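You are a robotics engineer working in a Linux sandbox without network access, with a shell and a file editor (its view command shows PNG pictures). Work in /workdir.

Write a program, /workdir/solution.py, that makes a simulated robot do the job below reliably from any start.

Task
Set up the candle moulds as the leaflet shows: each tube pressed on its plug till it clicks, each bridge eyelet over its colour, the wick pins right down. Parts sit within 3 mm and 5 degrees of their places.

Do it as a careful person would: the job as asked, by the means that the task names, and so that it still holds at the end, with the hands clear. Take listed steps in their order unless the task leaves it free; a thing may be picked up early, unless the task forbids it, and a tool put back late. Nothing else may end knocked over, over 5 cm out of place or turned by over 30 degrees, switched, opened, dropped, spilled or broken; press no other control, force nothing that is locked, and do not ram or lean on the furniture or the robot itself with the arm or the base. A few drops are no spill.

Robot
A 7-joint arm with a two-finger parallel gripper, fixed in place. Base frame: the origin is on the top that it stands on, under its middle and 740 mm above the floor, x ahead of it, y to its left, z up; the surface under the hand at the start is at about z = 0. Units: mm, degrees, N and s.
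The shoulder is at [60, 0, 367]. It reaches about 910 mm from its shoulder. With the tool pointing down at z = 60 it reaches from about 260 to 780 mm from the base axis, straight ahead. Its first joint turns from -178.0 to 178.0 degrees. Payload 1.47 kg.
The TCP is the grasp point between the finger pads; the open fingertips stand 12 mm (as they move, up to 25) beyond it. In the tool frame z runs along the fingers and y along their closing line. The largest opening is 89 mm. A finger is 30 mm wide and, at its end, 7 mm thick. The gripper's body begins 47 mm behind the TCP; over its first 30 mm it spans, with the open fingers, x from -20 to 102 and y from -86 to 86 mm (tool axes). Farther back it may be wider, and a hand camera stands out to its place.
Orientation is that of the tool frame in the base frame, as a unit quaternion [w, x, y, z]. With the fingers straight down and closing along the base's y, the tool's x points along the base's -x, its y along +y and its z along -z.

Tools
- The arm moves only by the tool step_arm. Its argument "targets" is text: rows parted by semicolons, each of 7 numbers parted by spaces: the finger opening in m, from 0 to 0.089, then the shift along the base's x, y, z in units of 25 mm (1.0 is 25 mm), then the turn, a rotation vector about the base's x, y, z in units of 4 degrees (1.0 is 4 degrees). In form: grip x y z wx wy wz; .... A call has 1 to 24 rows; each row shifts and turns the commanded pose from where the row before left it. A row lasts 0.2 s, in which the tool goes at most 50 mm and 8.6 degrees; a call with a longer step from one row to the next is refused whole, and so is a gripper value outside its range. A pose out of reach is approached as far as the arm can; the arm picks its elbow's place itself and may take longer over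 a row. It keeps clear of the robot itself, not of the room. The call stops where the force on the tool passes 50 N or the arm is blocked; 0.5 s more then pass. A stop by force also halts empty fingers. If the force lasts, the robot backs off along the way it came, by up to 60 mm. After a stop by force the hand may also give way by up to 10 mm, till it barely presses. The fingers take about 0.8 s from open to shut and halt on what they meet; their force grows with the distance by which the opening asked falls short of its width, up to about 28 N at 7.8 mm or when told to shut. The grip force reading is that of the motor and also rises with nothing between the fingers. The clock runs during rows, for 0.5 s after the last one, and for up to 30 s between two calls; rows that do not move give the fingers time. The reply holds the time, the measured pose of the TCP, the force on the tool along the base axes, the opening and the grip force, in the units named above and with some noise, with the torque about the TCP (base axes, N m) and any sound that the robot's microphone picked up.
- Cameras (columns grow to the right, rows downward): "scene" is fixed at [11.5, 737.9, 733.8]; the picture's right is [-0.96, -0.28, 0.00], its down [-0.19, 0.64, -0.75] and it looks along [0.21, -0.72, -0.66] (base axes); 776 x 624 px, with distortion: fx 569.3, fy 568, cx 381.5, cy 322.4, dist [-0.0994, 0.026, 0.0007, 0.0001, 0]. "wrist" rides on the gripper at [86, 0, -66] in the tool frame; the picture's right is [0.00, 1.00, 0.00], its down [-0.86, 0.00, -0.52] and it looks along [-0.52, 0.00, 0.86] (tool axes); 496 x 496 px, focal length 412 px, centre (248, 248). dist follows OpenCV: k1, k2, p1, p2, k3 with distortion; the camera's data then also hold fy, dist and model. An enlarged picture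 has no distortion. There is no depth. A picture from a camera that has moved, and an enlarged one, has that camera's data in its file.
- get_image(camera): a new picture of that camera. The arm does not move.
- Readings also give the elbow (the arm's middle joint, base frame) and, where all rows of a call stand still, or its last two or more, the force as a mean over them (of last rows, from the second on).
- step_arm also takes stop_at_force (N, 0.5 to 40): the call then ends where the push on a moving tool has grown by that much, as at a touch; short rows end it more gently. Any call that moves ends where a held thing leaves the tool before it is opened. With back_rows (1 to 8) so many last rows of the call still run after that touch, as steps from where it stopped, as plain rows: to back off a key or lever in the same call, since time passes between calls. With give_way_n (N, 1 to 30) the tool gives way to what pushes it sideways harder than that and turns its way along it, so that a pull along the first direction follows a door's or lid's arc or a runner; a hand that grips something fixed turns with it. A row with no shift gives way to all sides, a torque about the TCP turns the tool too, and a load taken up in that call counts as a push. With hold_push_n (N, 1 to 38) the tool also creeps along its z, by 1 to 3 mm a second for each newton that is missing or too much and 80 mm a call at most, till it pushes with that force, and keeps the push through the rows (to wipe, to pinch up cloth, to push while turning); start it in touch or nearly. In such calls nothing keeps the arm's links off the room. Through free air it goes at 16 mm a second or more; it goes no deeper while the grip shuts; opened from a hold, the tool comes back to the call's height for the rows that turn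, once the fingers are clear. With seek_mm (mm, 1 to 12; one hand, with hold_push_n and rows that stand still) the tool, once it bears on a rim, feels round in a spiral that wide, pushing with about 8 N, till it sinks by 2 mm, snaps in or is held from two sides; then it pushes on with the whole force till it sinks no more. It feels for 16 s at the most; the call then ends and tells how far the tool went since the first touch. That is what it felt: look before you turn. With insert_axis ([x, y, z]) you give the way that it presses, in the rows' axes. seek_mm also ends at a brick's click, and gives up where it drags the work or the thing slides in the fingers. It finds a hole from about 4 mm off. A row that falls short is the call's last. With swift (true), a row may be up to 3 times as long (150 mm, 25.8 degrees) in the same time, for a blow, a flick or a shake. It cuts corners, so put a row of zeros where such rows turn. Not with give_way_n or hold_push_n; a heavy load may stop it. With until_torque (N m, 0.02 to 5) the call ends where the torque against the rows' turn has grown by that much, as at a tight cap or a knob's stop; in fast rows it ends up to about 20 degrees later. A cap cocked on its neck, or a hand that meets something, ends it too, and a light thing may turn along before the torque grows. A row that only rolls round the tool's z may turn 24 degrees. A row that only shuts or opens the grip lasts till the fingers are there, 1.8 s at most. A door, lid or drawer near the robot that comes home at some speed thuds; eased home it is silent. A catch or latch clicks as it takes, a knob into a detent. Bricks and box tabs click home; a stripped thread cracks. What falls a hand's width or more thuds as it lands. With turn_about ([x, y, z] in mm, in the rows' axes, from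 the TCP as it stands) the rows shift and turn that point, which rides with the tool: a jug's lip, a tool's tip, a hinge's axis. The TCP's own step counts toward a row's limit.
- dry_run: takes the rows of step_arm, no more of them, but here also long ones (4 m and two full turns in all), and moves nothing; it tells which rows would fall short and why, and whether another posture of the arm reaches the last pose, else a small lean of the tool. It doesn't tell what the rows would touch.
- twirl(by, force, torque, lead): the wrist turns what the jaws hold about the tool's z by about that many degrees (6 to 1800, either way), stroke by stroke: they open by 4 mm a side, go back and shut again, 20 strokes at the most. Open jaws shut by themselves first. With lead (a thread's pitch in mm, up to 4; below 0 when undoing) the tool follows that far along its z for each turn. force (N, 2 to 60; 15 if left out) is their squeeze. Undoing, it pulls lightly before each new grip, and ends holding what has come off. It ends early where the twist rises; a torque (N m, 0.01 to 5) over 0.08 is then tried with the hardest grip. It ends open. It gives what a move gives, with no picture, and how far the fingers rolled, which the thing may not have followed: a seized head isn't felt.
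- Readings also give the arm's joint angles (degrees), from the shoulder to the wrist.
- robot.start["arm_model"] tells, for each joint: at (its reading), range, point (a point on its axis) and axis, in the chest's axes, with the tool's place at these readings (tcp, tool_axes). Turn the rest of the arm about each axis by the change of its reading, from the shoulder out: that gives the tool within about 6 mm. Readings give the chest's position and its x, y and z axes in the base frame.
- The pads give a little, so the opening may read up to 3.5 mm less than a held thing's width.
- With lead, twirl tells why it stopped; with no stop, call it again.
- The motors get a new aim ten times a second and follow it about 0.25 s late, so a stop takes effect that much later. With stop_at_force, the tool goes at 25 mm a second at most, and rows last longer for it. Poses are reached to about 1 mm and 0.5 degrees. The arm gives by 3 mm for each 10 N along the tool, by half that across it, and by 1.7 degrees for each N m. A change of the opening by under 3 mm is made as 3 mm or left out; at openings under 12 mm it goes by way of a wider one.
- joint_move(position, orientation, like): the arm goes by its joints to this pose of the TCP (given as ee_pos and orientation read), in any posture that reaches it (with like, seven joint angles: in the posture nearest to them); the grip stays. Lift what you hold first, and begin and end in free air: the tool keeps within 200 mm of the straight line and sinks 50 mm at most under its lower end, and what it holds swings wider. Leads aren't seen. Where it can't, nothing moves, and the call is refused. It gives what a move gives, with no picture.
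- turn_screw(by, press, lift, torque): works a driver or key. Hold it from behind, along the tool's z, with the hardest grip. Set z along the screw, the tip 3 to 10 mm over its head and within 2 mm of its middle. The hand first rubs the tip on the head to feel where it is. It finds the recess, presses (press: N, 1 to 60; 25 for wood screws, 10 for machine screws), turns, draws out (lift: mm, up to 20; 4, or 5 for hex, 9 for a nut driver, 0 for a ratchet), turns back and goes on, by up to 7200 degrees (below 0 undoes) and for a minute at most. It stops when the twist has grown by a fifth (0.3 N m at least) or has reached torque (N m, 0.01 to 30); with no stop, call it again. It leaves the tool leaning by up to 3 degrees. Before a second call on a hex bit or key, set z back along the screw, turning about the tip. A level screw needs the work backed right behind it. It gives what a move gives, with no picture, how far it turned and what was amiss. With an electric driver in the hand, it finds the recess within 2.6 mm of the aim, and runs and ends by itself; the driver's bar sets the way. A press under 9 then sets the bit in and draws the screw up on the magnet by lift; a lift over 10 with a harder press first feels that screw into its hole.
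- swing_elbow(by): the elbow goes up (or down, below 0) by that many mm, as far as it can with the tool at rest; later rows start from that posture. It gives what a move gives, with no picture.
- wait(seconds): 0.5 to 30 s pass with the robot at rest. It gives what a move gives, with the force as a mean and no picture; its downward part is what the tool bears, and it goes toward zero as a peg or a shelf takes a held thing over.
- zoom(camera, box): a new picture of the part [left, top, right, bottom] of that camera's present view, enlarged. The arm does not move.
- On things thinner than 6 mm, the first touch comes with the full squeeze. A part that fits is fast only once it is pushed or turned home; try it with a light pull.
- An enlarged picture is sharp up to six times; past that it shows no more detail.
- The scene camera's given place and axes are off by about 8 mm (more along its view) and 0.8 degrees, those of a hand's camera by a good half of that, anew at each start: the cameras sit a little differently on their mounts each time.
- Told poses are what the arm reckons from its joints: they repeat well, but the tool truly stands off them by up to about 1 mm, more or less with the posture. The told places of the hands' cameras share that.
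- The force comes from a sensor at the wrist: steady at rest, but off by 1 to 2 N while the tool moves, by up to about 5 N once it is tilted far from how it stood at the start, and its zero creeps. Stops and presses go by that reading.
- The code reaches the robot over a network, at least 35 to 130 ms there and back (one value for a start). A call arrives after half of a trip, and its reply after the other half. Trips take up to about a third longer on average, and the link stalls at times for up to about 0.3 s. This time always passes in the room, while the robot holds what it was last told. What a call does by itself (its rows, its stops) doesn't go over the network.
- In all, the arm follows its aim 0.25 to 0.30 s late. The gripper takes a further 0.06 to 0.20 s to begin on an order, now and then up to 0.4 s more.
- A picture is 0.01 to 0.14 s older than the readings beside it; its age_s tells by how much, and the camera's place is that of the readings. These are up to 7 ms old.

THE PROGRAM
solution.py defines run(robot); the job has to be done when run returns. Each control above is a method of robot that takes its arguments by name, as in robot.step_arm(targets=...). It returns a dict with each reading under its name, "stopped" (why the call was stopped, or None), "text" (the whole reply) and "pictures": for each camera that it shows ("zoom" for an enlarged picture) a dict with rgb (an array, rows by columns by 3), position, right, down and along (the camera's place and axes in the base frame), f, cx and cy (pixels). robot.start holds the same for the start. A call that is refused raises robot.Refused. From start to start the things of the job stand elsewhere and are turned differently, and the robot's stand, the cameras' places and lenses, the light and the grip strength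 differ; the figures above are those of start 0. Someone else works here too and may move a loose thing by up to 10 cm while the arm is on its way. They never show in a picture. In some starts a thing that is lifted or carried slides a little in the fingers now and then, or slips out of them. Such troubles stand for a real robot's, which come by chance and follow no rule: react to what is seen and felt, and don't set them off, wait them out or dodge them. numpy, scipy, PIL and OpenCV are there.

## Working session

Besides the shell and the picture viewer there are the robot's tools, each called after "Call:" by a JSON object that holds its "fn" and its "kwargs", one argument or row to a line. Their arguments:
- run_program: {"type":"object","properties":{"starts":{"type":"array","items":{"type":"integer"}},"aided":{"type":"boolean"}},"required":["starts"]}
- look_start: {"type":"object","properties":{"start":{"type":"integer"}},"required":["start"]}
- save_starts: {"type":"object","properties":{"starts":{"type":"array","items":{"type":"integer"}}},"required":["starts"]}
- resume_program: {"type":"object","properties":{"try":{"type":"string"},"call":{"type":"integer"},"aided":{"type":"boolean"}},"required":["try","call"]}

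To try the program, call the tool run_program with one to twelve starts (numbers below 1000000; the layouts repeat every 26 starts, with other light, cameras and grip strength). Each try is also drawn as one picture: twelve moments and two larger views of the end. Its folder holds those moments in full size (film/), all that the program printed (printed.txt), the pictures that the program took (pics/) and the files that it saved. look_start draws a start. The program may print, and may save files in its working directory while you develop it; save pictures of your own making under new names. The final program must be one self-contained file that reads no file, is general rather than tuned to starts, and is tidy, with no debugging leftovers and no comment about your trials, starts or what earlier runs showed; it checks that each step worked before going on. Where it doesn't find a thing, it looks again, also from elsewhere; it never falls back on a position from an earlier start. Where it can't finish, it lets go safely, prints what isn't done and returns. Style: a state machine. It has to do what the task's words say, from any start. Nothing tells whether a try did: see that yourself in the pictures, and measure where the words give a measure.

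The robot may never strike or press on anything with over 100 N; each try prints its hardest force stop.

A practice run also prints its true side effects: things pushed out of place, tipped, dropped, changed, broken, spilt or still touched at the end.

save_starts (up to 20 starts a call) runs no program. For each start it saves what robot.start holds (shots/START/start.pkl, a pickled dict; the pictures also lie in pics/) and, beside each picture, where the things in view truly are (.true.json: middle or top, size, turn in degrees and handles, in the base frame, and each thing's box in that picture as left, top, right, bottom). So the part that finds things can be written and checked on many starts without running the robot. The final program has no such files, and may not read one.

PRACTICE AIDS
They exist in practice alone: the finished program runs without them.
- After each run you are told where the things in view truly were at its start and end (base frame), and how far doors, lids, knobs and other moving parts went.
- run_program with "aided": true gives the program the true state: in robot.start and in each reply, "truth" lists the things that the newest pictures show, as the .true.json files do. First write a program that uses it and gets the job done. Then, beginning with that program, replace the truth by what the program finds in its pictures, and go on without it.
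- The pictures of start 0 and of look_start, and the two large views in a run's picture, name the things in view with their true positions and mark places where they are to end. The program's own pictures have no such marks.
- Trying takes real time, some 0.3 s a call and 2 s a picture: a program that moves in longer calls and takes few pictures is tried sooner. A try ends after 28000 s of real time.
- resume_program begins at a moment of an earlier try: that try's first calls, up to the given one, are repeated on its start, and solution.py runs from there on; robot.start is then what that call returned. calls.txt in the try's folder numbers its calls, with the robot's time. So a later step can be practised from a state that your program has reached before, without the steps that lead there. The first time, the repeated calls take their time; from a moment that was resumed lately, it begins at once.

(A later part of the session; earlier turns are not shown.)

View /workdir/tmp/t0.png

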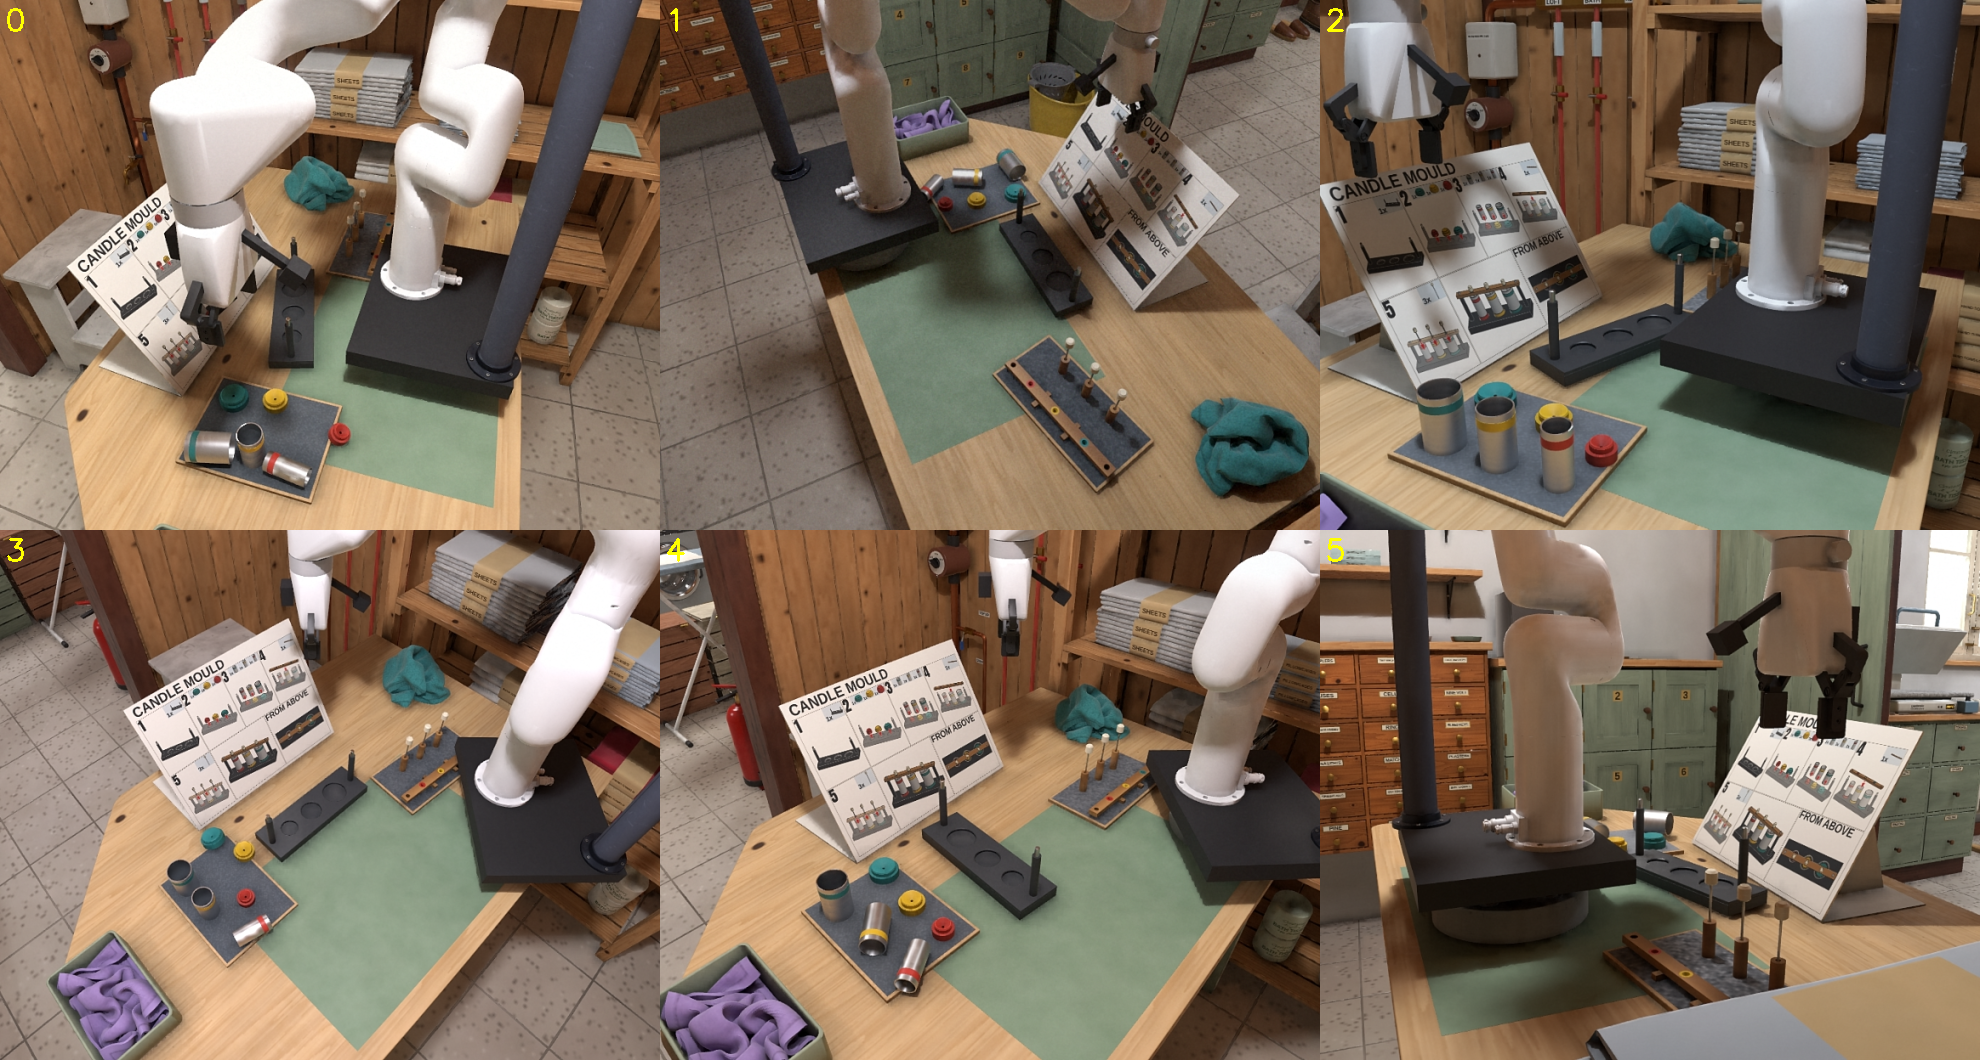

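View /workdir/tmp/t6.png

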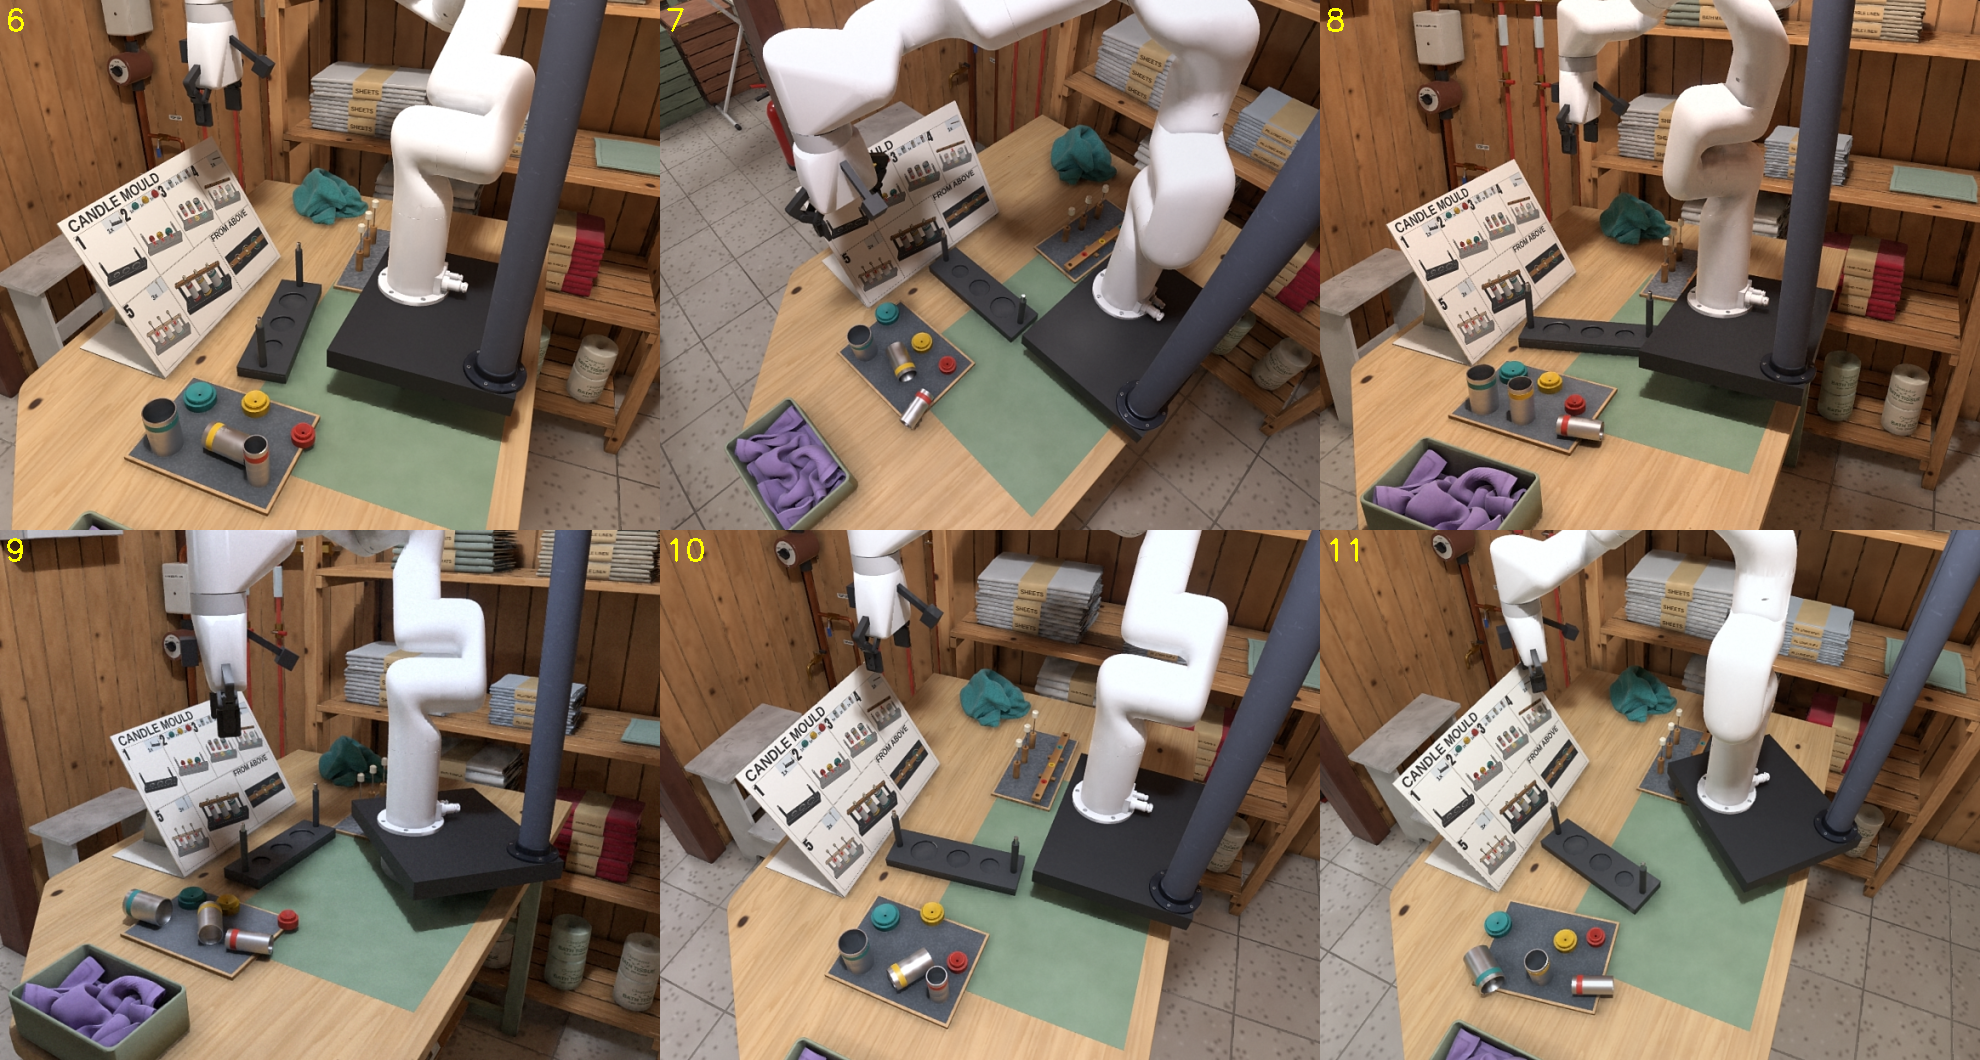

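View /workdir/tmp/t12.png

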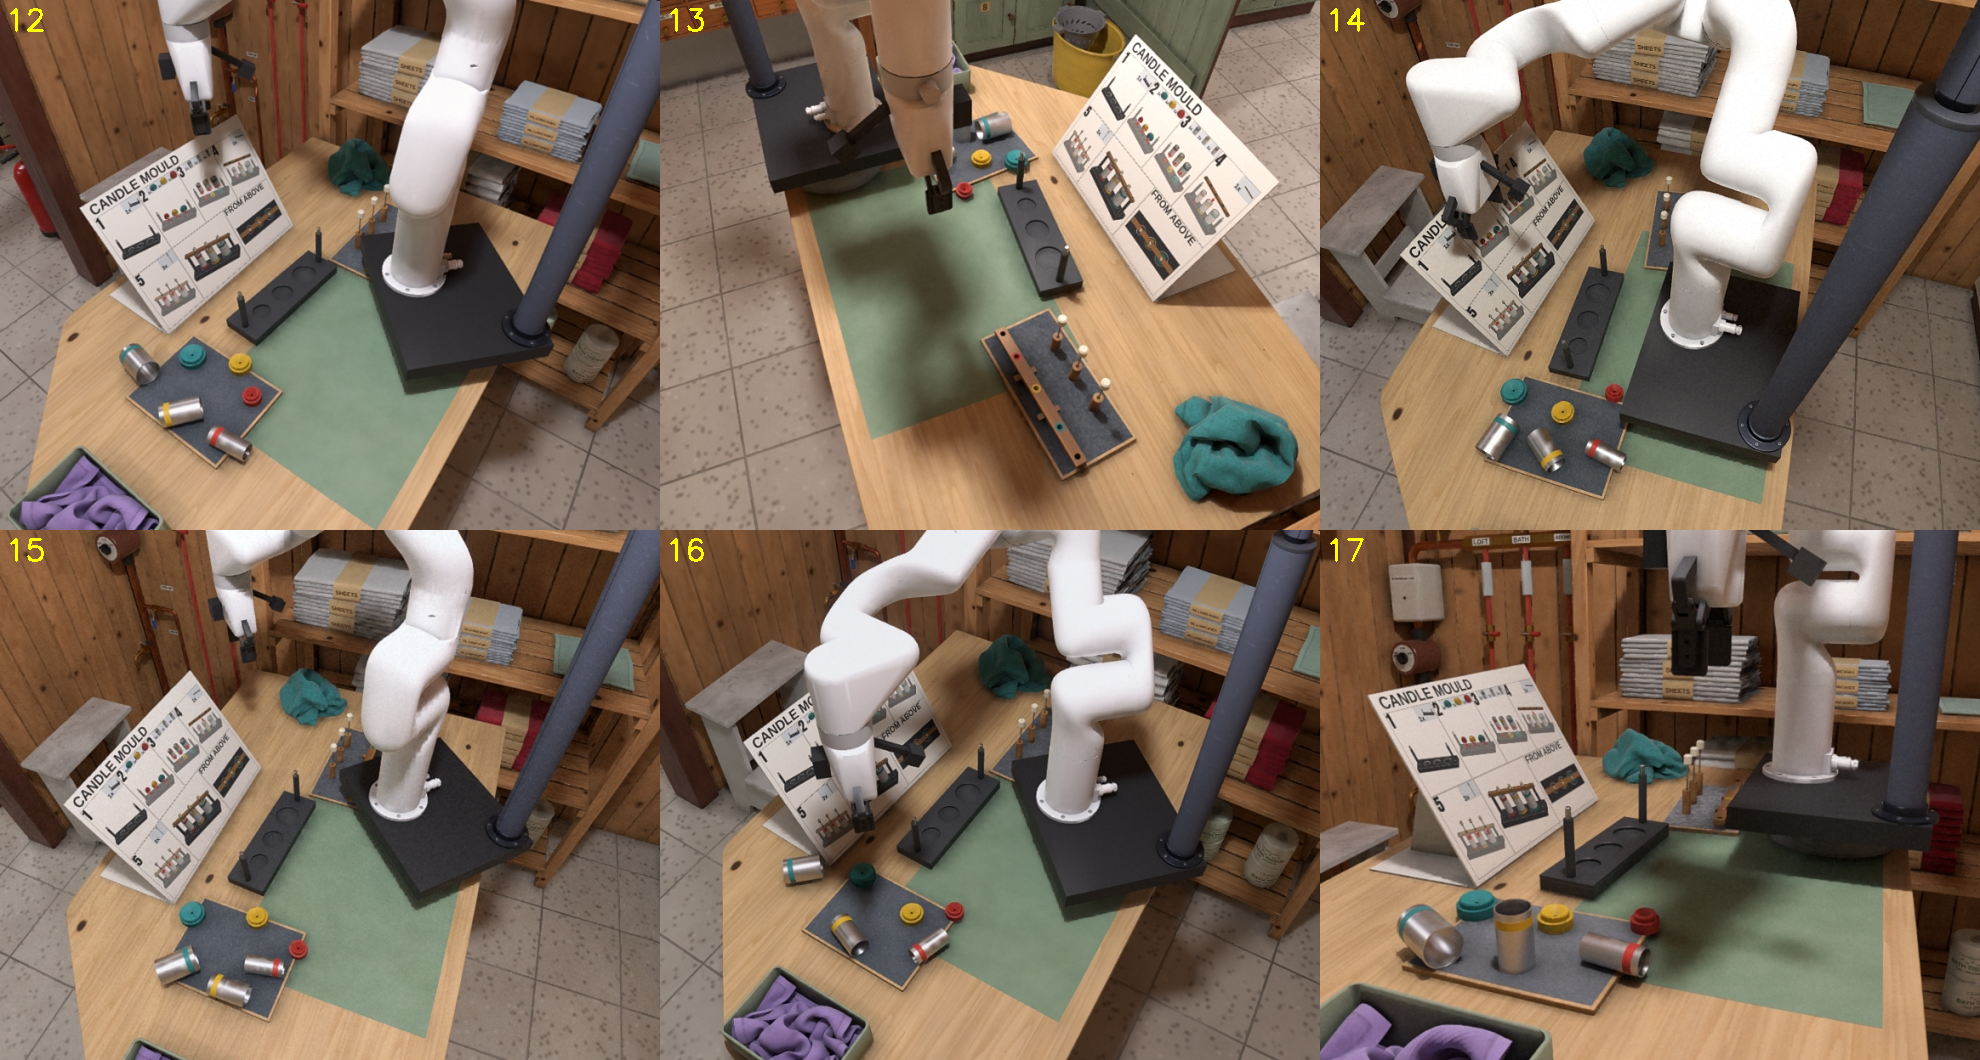

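View /workdir/tmp/t18.png

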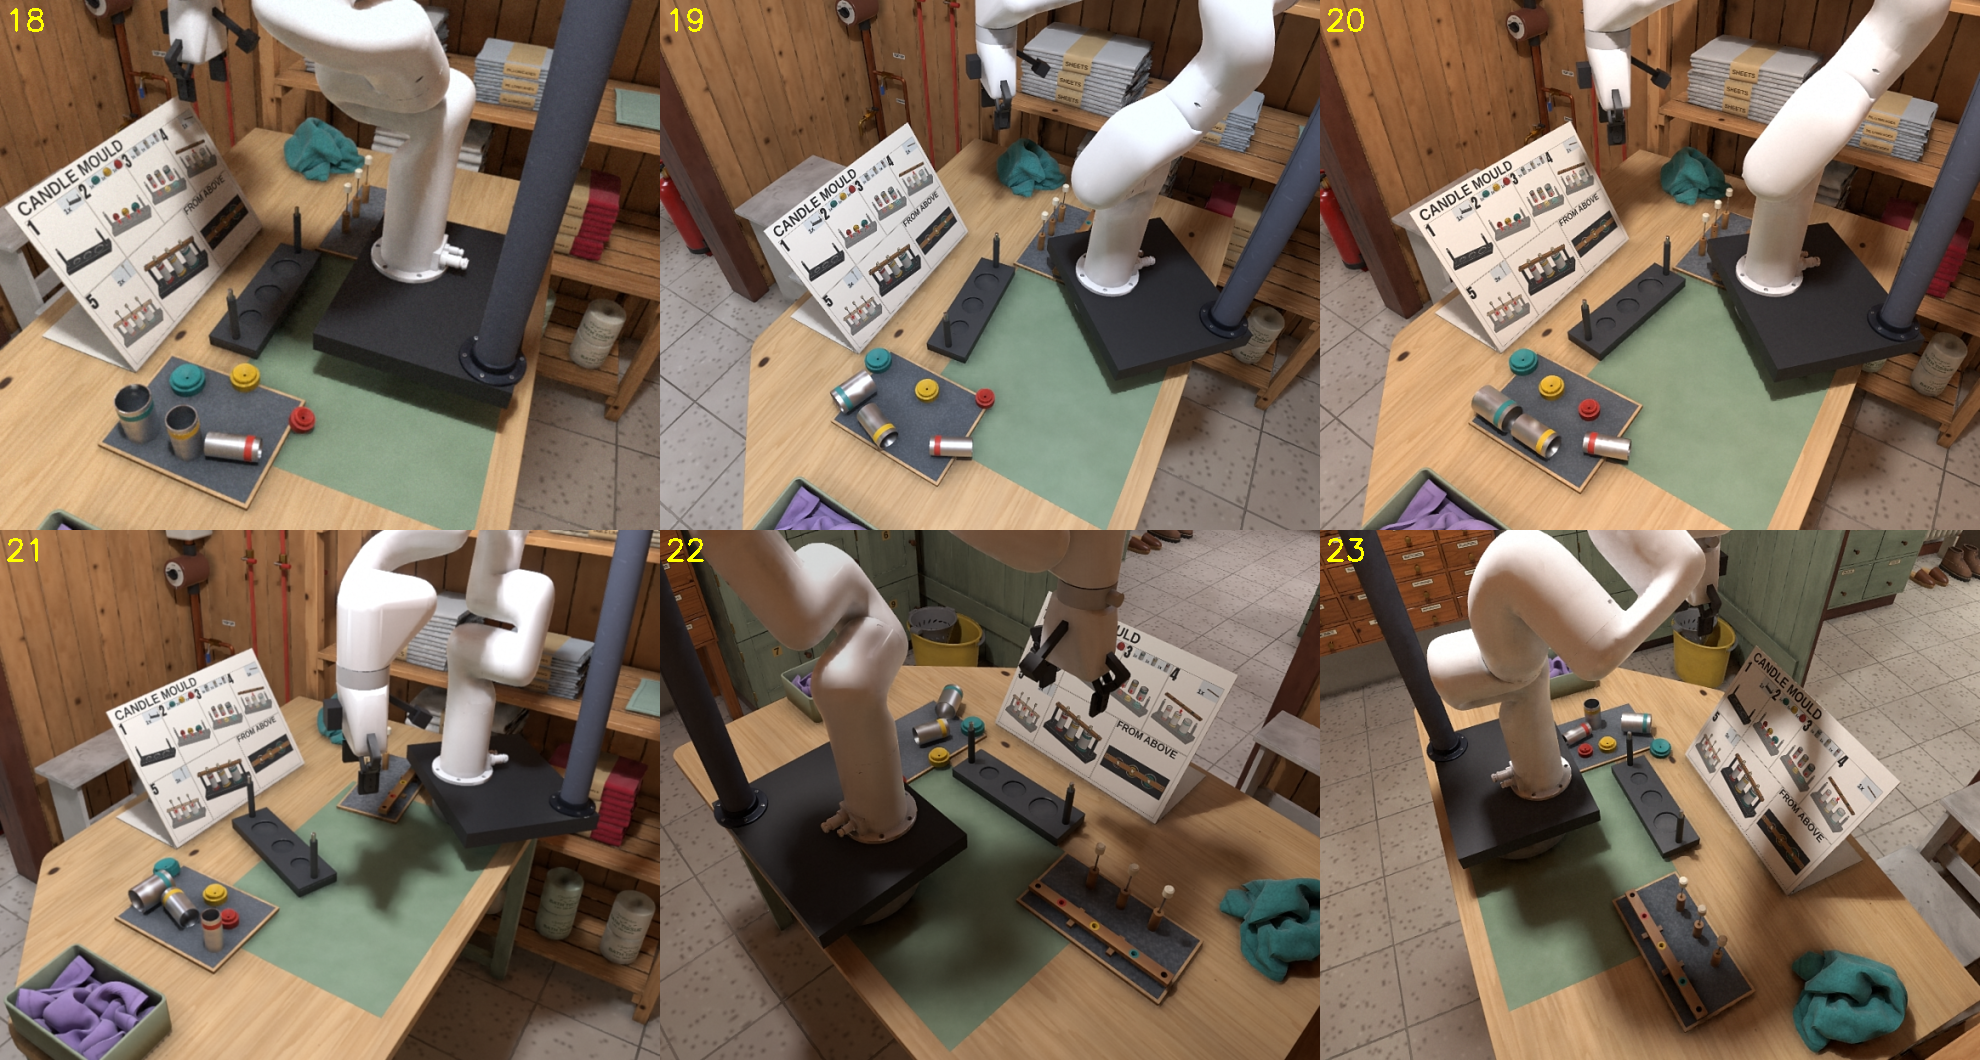

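```bash
cd /workdir; cat > solution.py <<'E'
import numpy as np
def run(robot):
    for b in ([130,160,400,400],[140,200,280,320],[230,180,370,300],[170,280,300,400],[250,240,400,370],[295,280,455,465],[150,370,370,570],[440,220,590,360]):
        r=robot.zoom(camera='scene',box=b)
        p=r['pictures']['zoom']
        print({k:(v if k!='rgb' else v.shape) for k,v in p.items()}, r['text'])
    r=robot.zoom(camera='wrist',box=[0,0,248,248])
    p=r['pictures']['zoom']
    print({k:(v if k!='rgb' else v.shape) for k,v in p.items()}, r['text'])
    r=robot.zoom(camera='wrist',box=[0,0,496,496])
    p=r['pictures']['zoom']
    print({k:(v if k!='rgb' else v.shape) for k,v in p.items()}, r['text'])
    r=robot.dry_run(targets='0.05 0 0 -4 0 0 0; 0.05 -12 0 0 0 0 0; 0.05 0 0 -4 0 0 0; 0.05 -5 0 0 0 0 0')
    print(r)
    r=robot.step_arm(targets='0.05 0 0 1 0 0 0; 0.05 0 0 1 0 0 0')
    print({k:v for k,v in r.items() if k!='pictures'}, r['pictures'].keys())
    print(dir(robot))
E
```

```text
(no output)
```

Call:
{"fn": "run_program", "kwargs": {
  "starts": [4],
  "aided": true
}}

```text
start 4: the program ran to its end; ended at 2 s after 12 calls; force stops 0; side effects: none; picture: runs/004_start4/film.png
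truly, at the start (base frame, mm): candle mould stand middle [480.0, 97.0, 62.0], turned -51.0 degrees; red mould plug middle [549.0, 252.0, 19.0], turned -137.0 degrees; wick pin middle [264.0, -124.0, 63.0], turned -135.0 degrees; yellow mould plug middle [601.0, 197.0, 19.0], turned -137.0 degrees; wick pin middle [222.0, -166.0, 63.0], turned -135.0 degrees; teal mould plug middle [654.0, 121.0, 19.0], turned -31.0 degrees; wick pin middle [179.0, -209.0, 63.0], turned -135.0 degrees; pin bridge middle [173.0, -117.0, 21.0], turned -135.0 degrees; slim mould tube middle [590.0, 323.0, 24.0], turned -81.0 degrees; middle mould tube middle [650.0, 258.0, 28.0], turned 179.0 degrees; stout mould tube middle [717.0, 204.0, 43.0], turned -137.0 degrees; leaflet middle [638.0, -133.0, 133.0], turned -132.0 degrees; pin board middle [198.0, -141.0, 27.0], turned -135.0 degrees
truly, at the end (base frame, mm): candle mould stand middle [480.0, 97.0, 62.0], turned -51.0 degrees; red mould plug middle [549.0, 252.0, 19.0], turned -137.0 degrees; wick pin middle [264.0, -124.0, 63.0], turned -135.0 degrees; yellow mould plug middle [601.0, 197.0, 19.0], turned -137.0 degrees; wick pin middle [222.0, -166.0, 63.0], turned -135.0 degrees; teal mould plug middle [654.0, 121.0, 19.0], turned -31.0 degrees; wick pin middle [179.0, -209.0, 63.0], turned -135.0 degrees; pin bridge middle [173.0, -117.0, 21.0], turned -135.0 degrees; slim mould tube middle [590.0, 323.0, 24.0], turned -81.0 degrees; middle mould tube middle [650.0, 258.0, 28.0], turned 179.0 degrees; stout mould tube middle [717.0, 204.0, 43.0], turned -137.0 degrees; leaflet middle [638.0, -133.0, 133.0], turned -132.0 degrees; pin board middle [198.0, -141.0, 27.0], turned -135.0 degrees
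ow a turn about the tool's z of": [30.0, -330.0], 'chest position': [-0.0, -0.0, 367.0], 'chest axes': [[1.0, 0.0, 0.0], [0.0, 1.0, 0.0], [0.0, 0.0, 1.0]], 'truth': [{'name': 'candle mould stand', 'centre': [480.0, 97.0, 62.0], 'size': [264.0, 84.0, 124.0], 'yaw': -51.0, 'tilt': 0, 'foot_top_z': [0.0, 124.0]}, {'name': 'red mould plug', 'centre': [549.0, 252.0, 19.0], 'size': [35.0, 35.0, 22.0], 'yaw': -137.0, 'tilt': 0, 'foot_top_z': [8.0, 30.0]}, {'name': 'wick pin', 'centre': [264.0, -124.0, 63.0], 'size': [15.0, 15.0, 110.0], 'yaw': -135.0, 'tilt': 1, 'foot_top_z': [8.0, 118.0]}, {'name': 'yellow mould plug', 'centre': [601.0, 197.0, 19.0], 'size': [43.0, 43.0, 22.0], 'yaw': -137.0, 'tilt': 0, 'foot_top_z': [8.0, 30.0]}, {'name': 'wick pin', 'centre': [222.0, -166.0, 63.0], 'size': [15.0, 15.0, 110.0], 'yaw': -135.0, 'tilt': 1, 'foot_top_z': [8.0, 118.0]}, {'name': 'teal mould plug', 'centre': [654.0, 121.0, 19.0], 'size': [51.0, 51.0, 22.0], 'yaw': -31.0, 'tilt': 0, 'foot_top_z': [8.0, 30.0]}, {'name': 'wick pin', 'centre': [179.0, -209.0, 63.0], 'size': [15.0, 15.0, 110.0], 'yaw': -135.0, 'tilt': 1, 'foot_top_z': [8.0, 118.0]}, {'name': 'pin bridge', 'centre': [173.0, -117.0, 21.0], 'size': [260.0, 20.0, 10.0], 'yaw': -135.0, 'tilt': 0, 'foot_top_z': [16.0, 26.0]}, {'name': 'slim mould tube', 'centre': [590.0, 323.0, 24.0], 'size': [32.0, 32.0, 70.0], 'yaw': -81.0, 'tilt': 90, 'foot_top_z': [8.0, 40.0]}, {'name': 'middle mould tube', 'centre': [650.0, 258.0, 28.0], 'size': [40.0, 40.0, 70.0], 'yaw': 179.0, 'tilt': 90, 'foot_top_z': [8.0, 48.0]}, {'name': 'stout mould tube', 'centre': [717.0, 204.0, 43.0], 'size': [48.0, 48.0, 70.0], 'yaw': -137.0, 'tilt': 0, 'foot_top_z': [8.0, 78.0]}, {'name': 'leaflet', 'centre': [638.0, -133.0, 133.0], 'size': [420.0, 193.0, 265.0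], 'yaw': -132.0, 'tilt': 0, 'foot_top_z': [0.0, 265.0]}, {'name': 'pin board', 'centre': [198.0, -141.0, 27.0], 'size': [270.0, 140.0, 53.0], 'yaw': -135.0, 'tilt': 0, 'foot_top_z': [0.0, 53.0]}]} dict_keys([])
['Refused', '__class__', '__copy__', '__deepcopy__', '__delattr__', '__dict__', '__dir__', '__doc__', '__eq__', '__firstlineno__', '__format__', '__ge__', '__getattr__', '__getattribute__', '__getstate__', '__gt__', '__hash__', '__init__', '__init_subclass__', '__le__', '__lt__', '__module__', '__ne__', '__new__', '__reduce__', '__reduce_ex__', '__repr__', '__setattr__', '__sizeof__', '__static_attributes__', '__str__', '__subclasshook__', '__weakref__', '_answer', '_n', 'start']
```

```bash
cd /workdir; ls runs/004_start4 runs/004_start4/*; cut -c1-900 runs/004_start4/printed.txt; cat runs/004_start4/calls.txt | cut -c1-200
```

```text
runs/004_start4/calls.txt
runs/004_start4/film.png
runs/004_start4/printed.txt
runs/004_start4/solution.py

runs/004_start4:
calls.txt
film
film.png
pics
printed.txt
solution.py

runs/004_start4/film:
00_0s.png
01_0s.png
02_0s.png
03_0s.png
04_0s.png
05_0s.png
06_2s.png
07_2s.png
08_2s.png
09_2s.png
10_2s.png
11_2s.png

runs/004_start4/pics:
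000_scene.json
000_scene.png
000_wrist.json
000_wrist.png
001_zoom.json
001_zoom.png
002_zoom.json
002_zoom.png
003_zoom.json
003_zoom.png
004_zoom.json
004_zoom.png
005_zoom.json
005_zoom.png
006_zoom.json
006_zoom.png
007_zoom.json
007_zoom.png
008_zoom.json
008_zoom.png
009_zoom.json
009_zoom.png
010_zoom.json
010_zoom.png
{'position': array([510.2, 785.9, 660.3]), 'right': array([-0.9988,  0.0495,  0.    ]), 'down': array([ 0.0291,  0.5875, -0.8087]), 'along': array([-0.04  , -0.8077, -0.5882]), 'f': 1599.4, 'cx': 693.1, 'cy': 426.1, 'age_s': 0.067, 'rgb': (628, 776, 3)} 2.56 times; it has an f, cx and cy of its own
{'position': array([510.2, 785.9, 660.3]), 'right': array([-0.9988,  0.0495,  0.    ]), 'down': array([ 0.0291,  0.5875, -0.8087]), 'along': array([-0.04  , -0.8077, -0.5882]), 'f': 3203.4, 'cx': 1278.6, 'cy': 640.7, 'age_s': 0.07, 'rgb': (628, 776, 3)} 5.12 times; it has an f, cx and cy of its own
{'position': array([510.2, 785.9, 660.3]), 'right': array([-0.9988,  0.0495,  0.    ]), 'down': array([ 0.0291,  0.5875, -0.8087]), 'along': array([-0.04  , -0.8077, -0.5882]), 'f': 3224.3, 'cx': 812.5, 'cy': 744.1, 'age_s': 0.063, 'rgb': (628, 776, 3)} 5.15 times; it has an f, cx and cy of its own
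{'position': array([510.2, 785.9, 660.3]), 'right': array([-0.9988,  0.0495,  0.    ]), 'down': array([ 0.0291,  0.5875, -0.8087]), 'along': array([-0.04  , -0.8077, -0.5882]), 'f': 3226.7, 'cx': 1150.9, 'cy': 222.2, 'age_s': 0.09, 'rgb': (628, 776, 3)} 5.16 times; it has an f, cx and cy of its own
{'position': array([510.2, 785.9, 660.3]), 'right': array([-0.9988,  0.0495,  0.    ]), 'down': array([ 0.0291,  0.5875, -0.8087]), 'along': array([-0.04  , -0.8077, -0.5882]), 'f': 2999.6, 'cx': 660.7, 'cy': 398.8, 'age_s': 0.073, 'rgb': (628, 776, 3)} 4.79 times; it has an f, cx and cy of its own
{'position': array([510.2, 785.9, 660.3]), 'right': array([-0.9988,  0.0495,  0.    ]), 'down': array([ 0.0291,  0.5875, -0.8087]), 'along': array([-0.04  , -0.8077, -0.5882]), 'f': 2108.2, 'cx': 410.0, 'cy': 143.6, 'age_s': 0.087, 'rgb': (628, 776, 3)} 3.37 times; it has an f, cx and cy of its own
{'position': array([510.2, 785.9, 660.3]), 'right': array([-0.9988,  0.0495,  0.    ]), 'down': array([ 0.0291,  0.5875, -0.8087]), 'along': array([-0.04  , -0.8077, -0.5882]), 'f': 1895.4, 'cx': 766.2, 'cy': -144.6, 'age_s': 0.07, 'rgb': (628, 776, 3)} 3.03 times; it has an f, cx and cy of its own
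{'position': array([510.2, 785.9, 660.3]), 'right': array([-0.9988,  0.0495,  0.    ]), 'down': array([ 0.0291,  0.5875, -0.8087]), 'along': array([-0.04  , -0.8077, -0.5882]), 'f': 2765.8, 'cx': -208.8, 'cy': 460.2, 'age_s': 0.063, 'rgb': (628, 776, 3)} 4.42 times; it has an f, cx and cy of its own
{'position': array([ 343.3, -170.2,  383.6]), 'right': array([6.e-04, 1.e+00, 4.e-04]), 'down': array([ 8.562e-01, -6.000e-04,  5.166e-01]), 'along': array([ 0.5166,  0.    , -0.8562]), 'f': 823.8, 'cx': 496.0, 'cy': 496.0, 'age_s': 0.074, 'rgb': (496, 496, 3)} 2.00 times; it has an f, cx and cy of its own
{'position': array([ 343.3, -170.2,  383.6]), 'right': array([6.e-04, 1.e+00, 4.e-04]), 'down': array([ 8.562e-01, -7.000e-04,  5.166e-01]), 'along': array([ 0.5166,  0.    , -0.8562]), 'f': 411.9, 'cx': 248.0, 'cy': 248.0, 'age_s': 0.068, 'rgb': (496, 496, 3)} 1.00 times; it has an f, cx and cy of its own
{'stopped': None, 'text': "would fall short: row 3, 4 (row 3: the arm would meet the robot's body; short by 76.0 mm and 0.0 degrees; another posture of the arm reaches the last pose)", 'would fall short': "row 3, 4 (row 3: the arm would meet the robot's body; short by 76.0 mm and 0.0 degrees; another posture of the arm reaches the last pose)", 'truth': [{'name': 'candle mould stand', 'centre': [480.0, 97.0, 62.0], 'size': [264.0, 84.0, 124.0], 'yaw': -51.0, 'tilt': 0, 'foot_top_z': [0.0, 124.0]}, {'name': 'red mould plug', 'centre': [549.0, 252.0, 19.0], 'size': [35.0, 35.0, 22.0], 'yaw': -137.0, 'tilt': 0, 'foot_top_z': [8.0, 30.0]}, {'name': 'wick pin', 'centre': [264.0, -124.0, 63.0], 'size': [15.0, 15.0, 110.0], 'yaw': -135.0, 'tilt': 1, 'foot_top_z': [8.0, 118.0]}, {'name': 'yellow mould plug', 'centre': [601.0, 197.0, 19.0], 'size': [43.0, 43.0, 22.0], 'yaw': -137.0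, 'tilt': 0, 'fo
{'stopped': None, 'text': "time_s: 1.7\nee_pos: [430.0, -169.9, 367.1]\norientation: [0.001, 0.0, 1.0, 0.0]\nwrist_force: [-0.2, -0.1, 0.2]\nmoment: [0.01, -0.03, 0.0]\nopening: 49.9\ngrasp_force: 0.0\njoint angles: [-50.6, -14.7, 23.5, 124.3, 6.2, 69.2, 150.0]\nelbow: [58.2, 35.0, 662.9]\njoints allow a turn about the tool's z of: [30.0, -330.0]\nchest position: [-0.0, -0.0, 367.0]\nchest axes: [[1.0, 0.0, 0.0], [0.0, 1.0, 0.0], [0.0, 0.0, 1.0]]", 'time_s': 1.7, 'ee_pos': [430.0, -169.9, 367.1], 'orientation': [0.001, 0.0, 1.0, 0.0], 'wrist_force': [-0.2, -0.1, 0.2], 'moment': [0.01, -0.03, 0.0], 'opening': 49.9, 'grasp_force': 0.0, 'joint angles': [-50.6, -14.7, 23.5, 124.3, 6.2, 69.2, 150.0], 'elbow': [58.2, 35.0, 662.9], "joints allow a turn about the tool's z of": [30.0, -330.0], 'chest position': [-0.0, -0.0, 367.0], 'chest axes': [[1.0, 0.0, 0.0], [0.0, 1.0, 0.0], [0.0, 0.0, 1.0]]
['Refused', '__class__', '__copy__', '__deepcopy__', '__delattr__', '__dict__', '__dir__', '__doc__', '__eq__', '__firstlineno__', '__format__', '__ge__', '__getattr__', '__getattribute__', '__getstate__', '__gt__', '__hash__', '__init__', '__init_subclass__', '__le__', '__lt__', '__module__', '__ne__', '__new__', '__reduce__', '__reduce_ex__', '__repr__', '__setattr__', '__sizeof__', '__static_attributes__', '__str__', '__subclasshook__', '__weakref__', '_answer', '_n', 'start']
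1 0.0 s zoom
2 0.1 s zoom
3 0.2 s zoom
4 0.2 s zoom
5 0.3 s zoom
6 0.4 s zoom
7 0.4 s zoom
8 0.5 s zoom
9 0.6 s zoom
10 0.6 s zoom
11 0.7 s dry_run
12 1.7 s step_arm
```

```bash
cd /workdir; cat > tmp/mont.py <<'E'
import sys,cv2,numpy as np
out,cols,w=sys.argv[1],int(sys.argv[2]),int(sys.argv[3])
ims=[]
for f in sys.argv[4:]:
    im=cv2.imread(f); im=cv2.resize(im,(w,int(im.shape[0]*w/im.shape[1])),interpolation=cv2.INTER_AREA if w<im.shape[1] else cv2.INTER_CUBIC)
    cv2.putText(im,f.split('/')[-1][:-4],(3,14),0,0.45,(0,255,255),1); ims.append(im)
h=max(i.shape[0] for i in ims)
ims=[np.pad(i,((0,h-i.shape[0]),(0,0),(0,0))) for i in ims]
while len(ims)%cols: ims.append(np.zeros_like(ims[0]))
cv2.imwrite(out,np.vstack([np.hstack(ims[i:i+cols]) for i in range(0,len(ims),cols)]))
E
P=runs/004_start4/pics; python3 tmp/mont.py tmp/a.png 2 776 $P/00[2-5]_zoom.png;  python3 tmp/mont.py tmp/b.png 2 776 $P/00[6-9]_zoom.png
```

```text
(no output)
```

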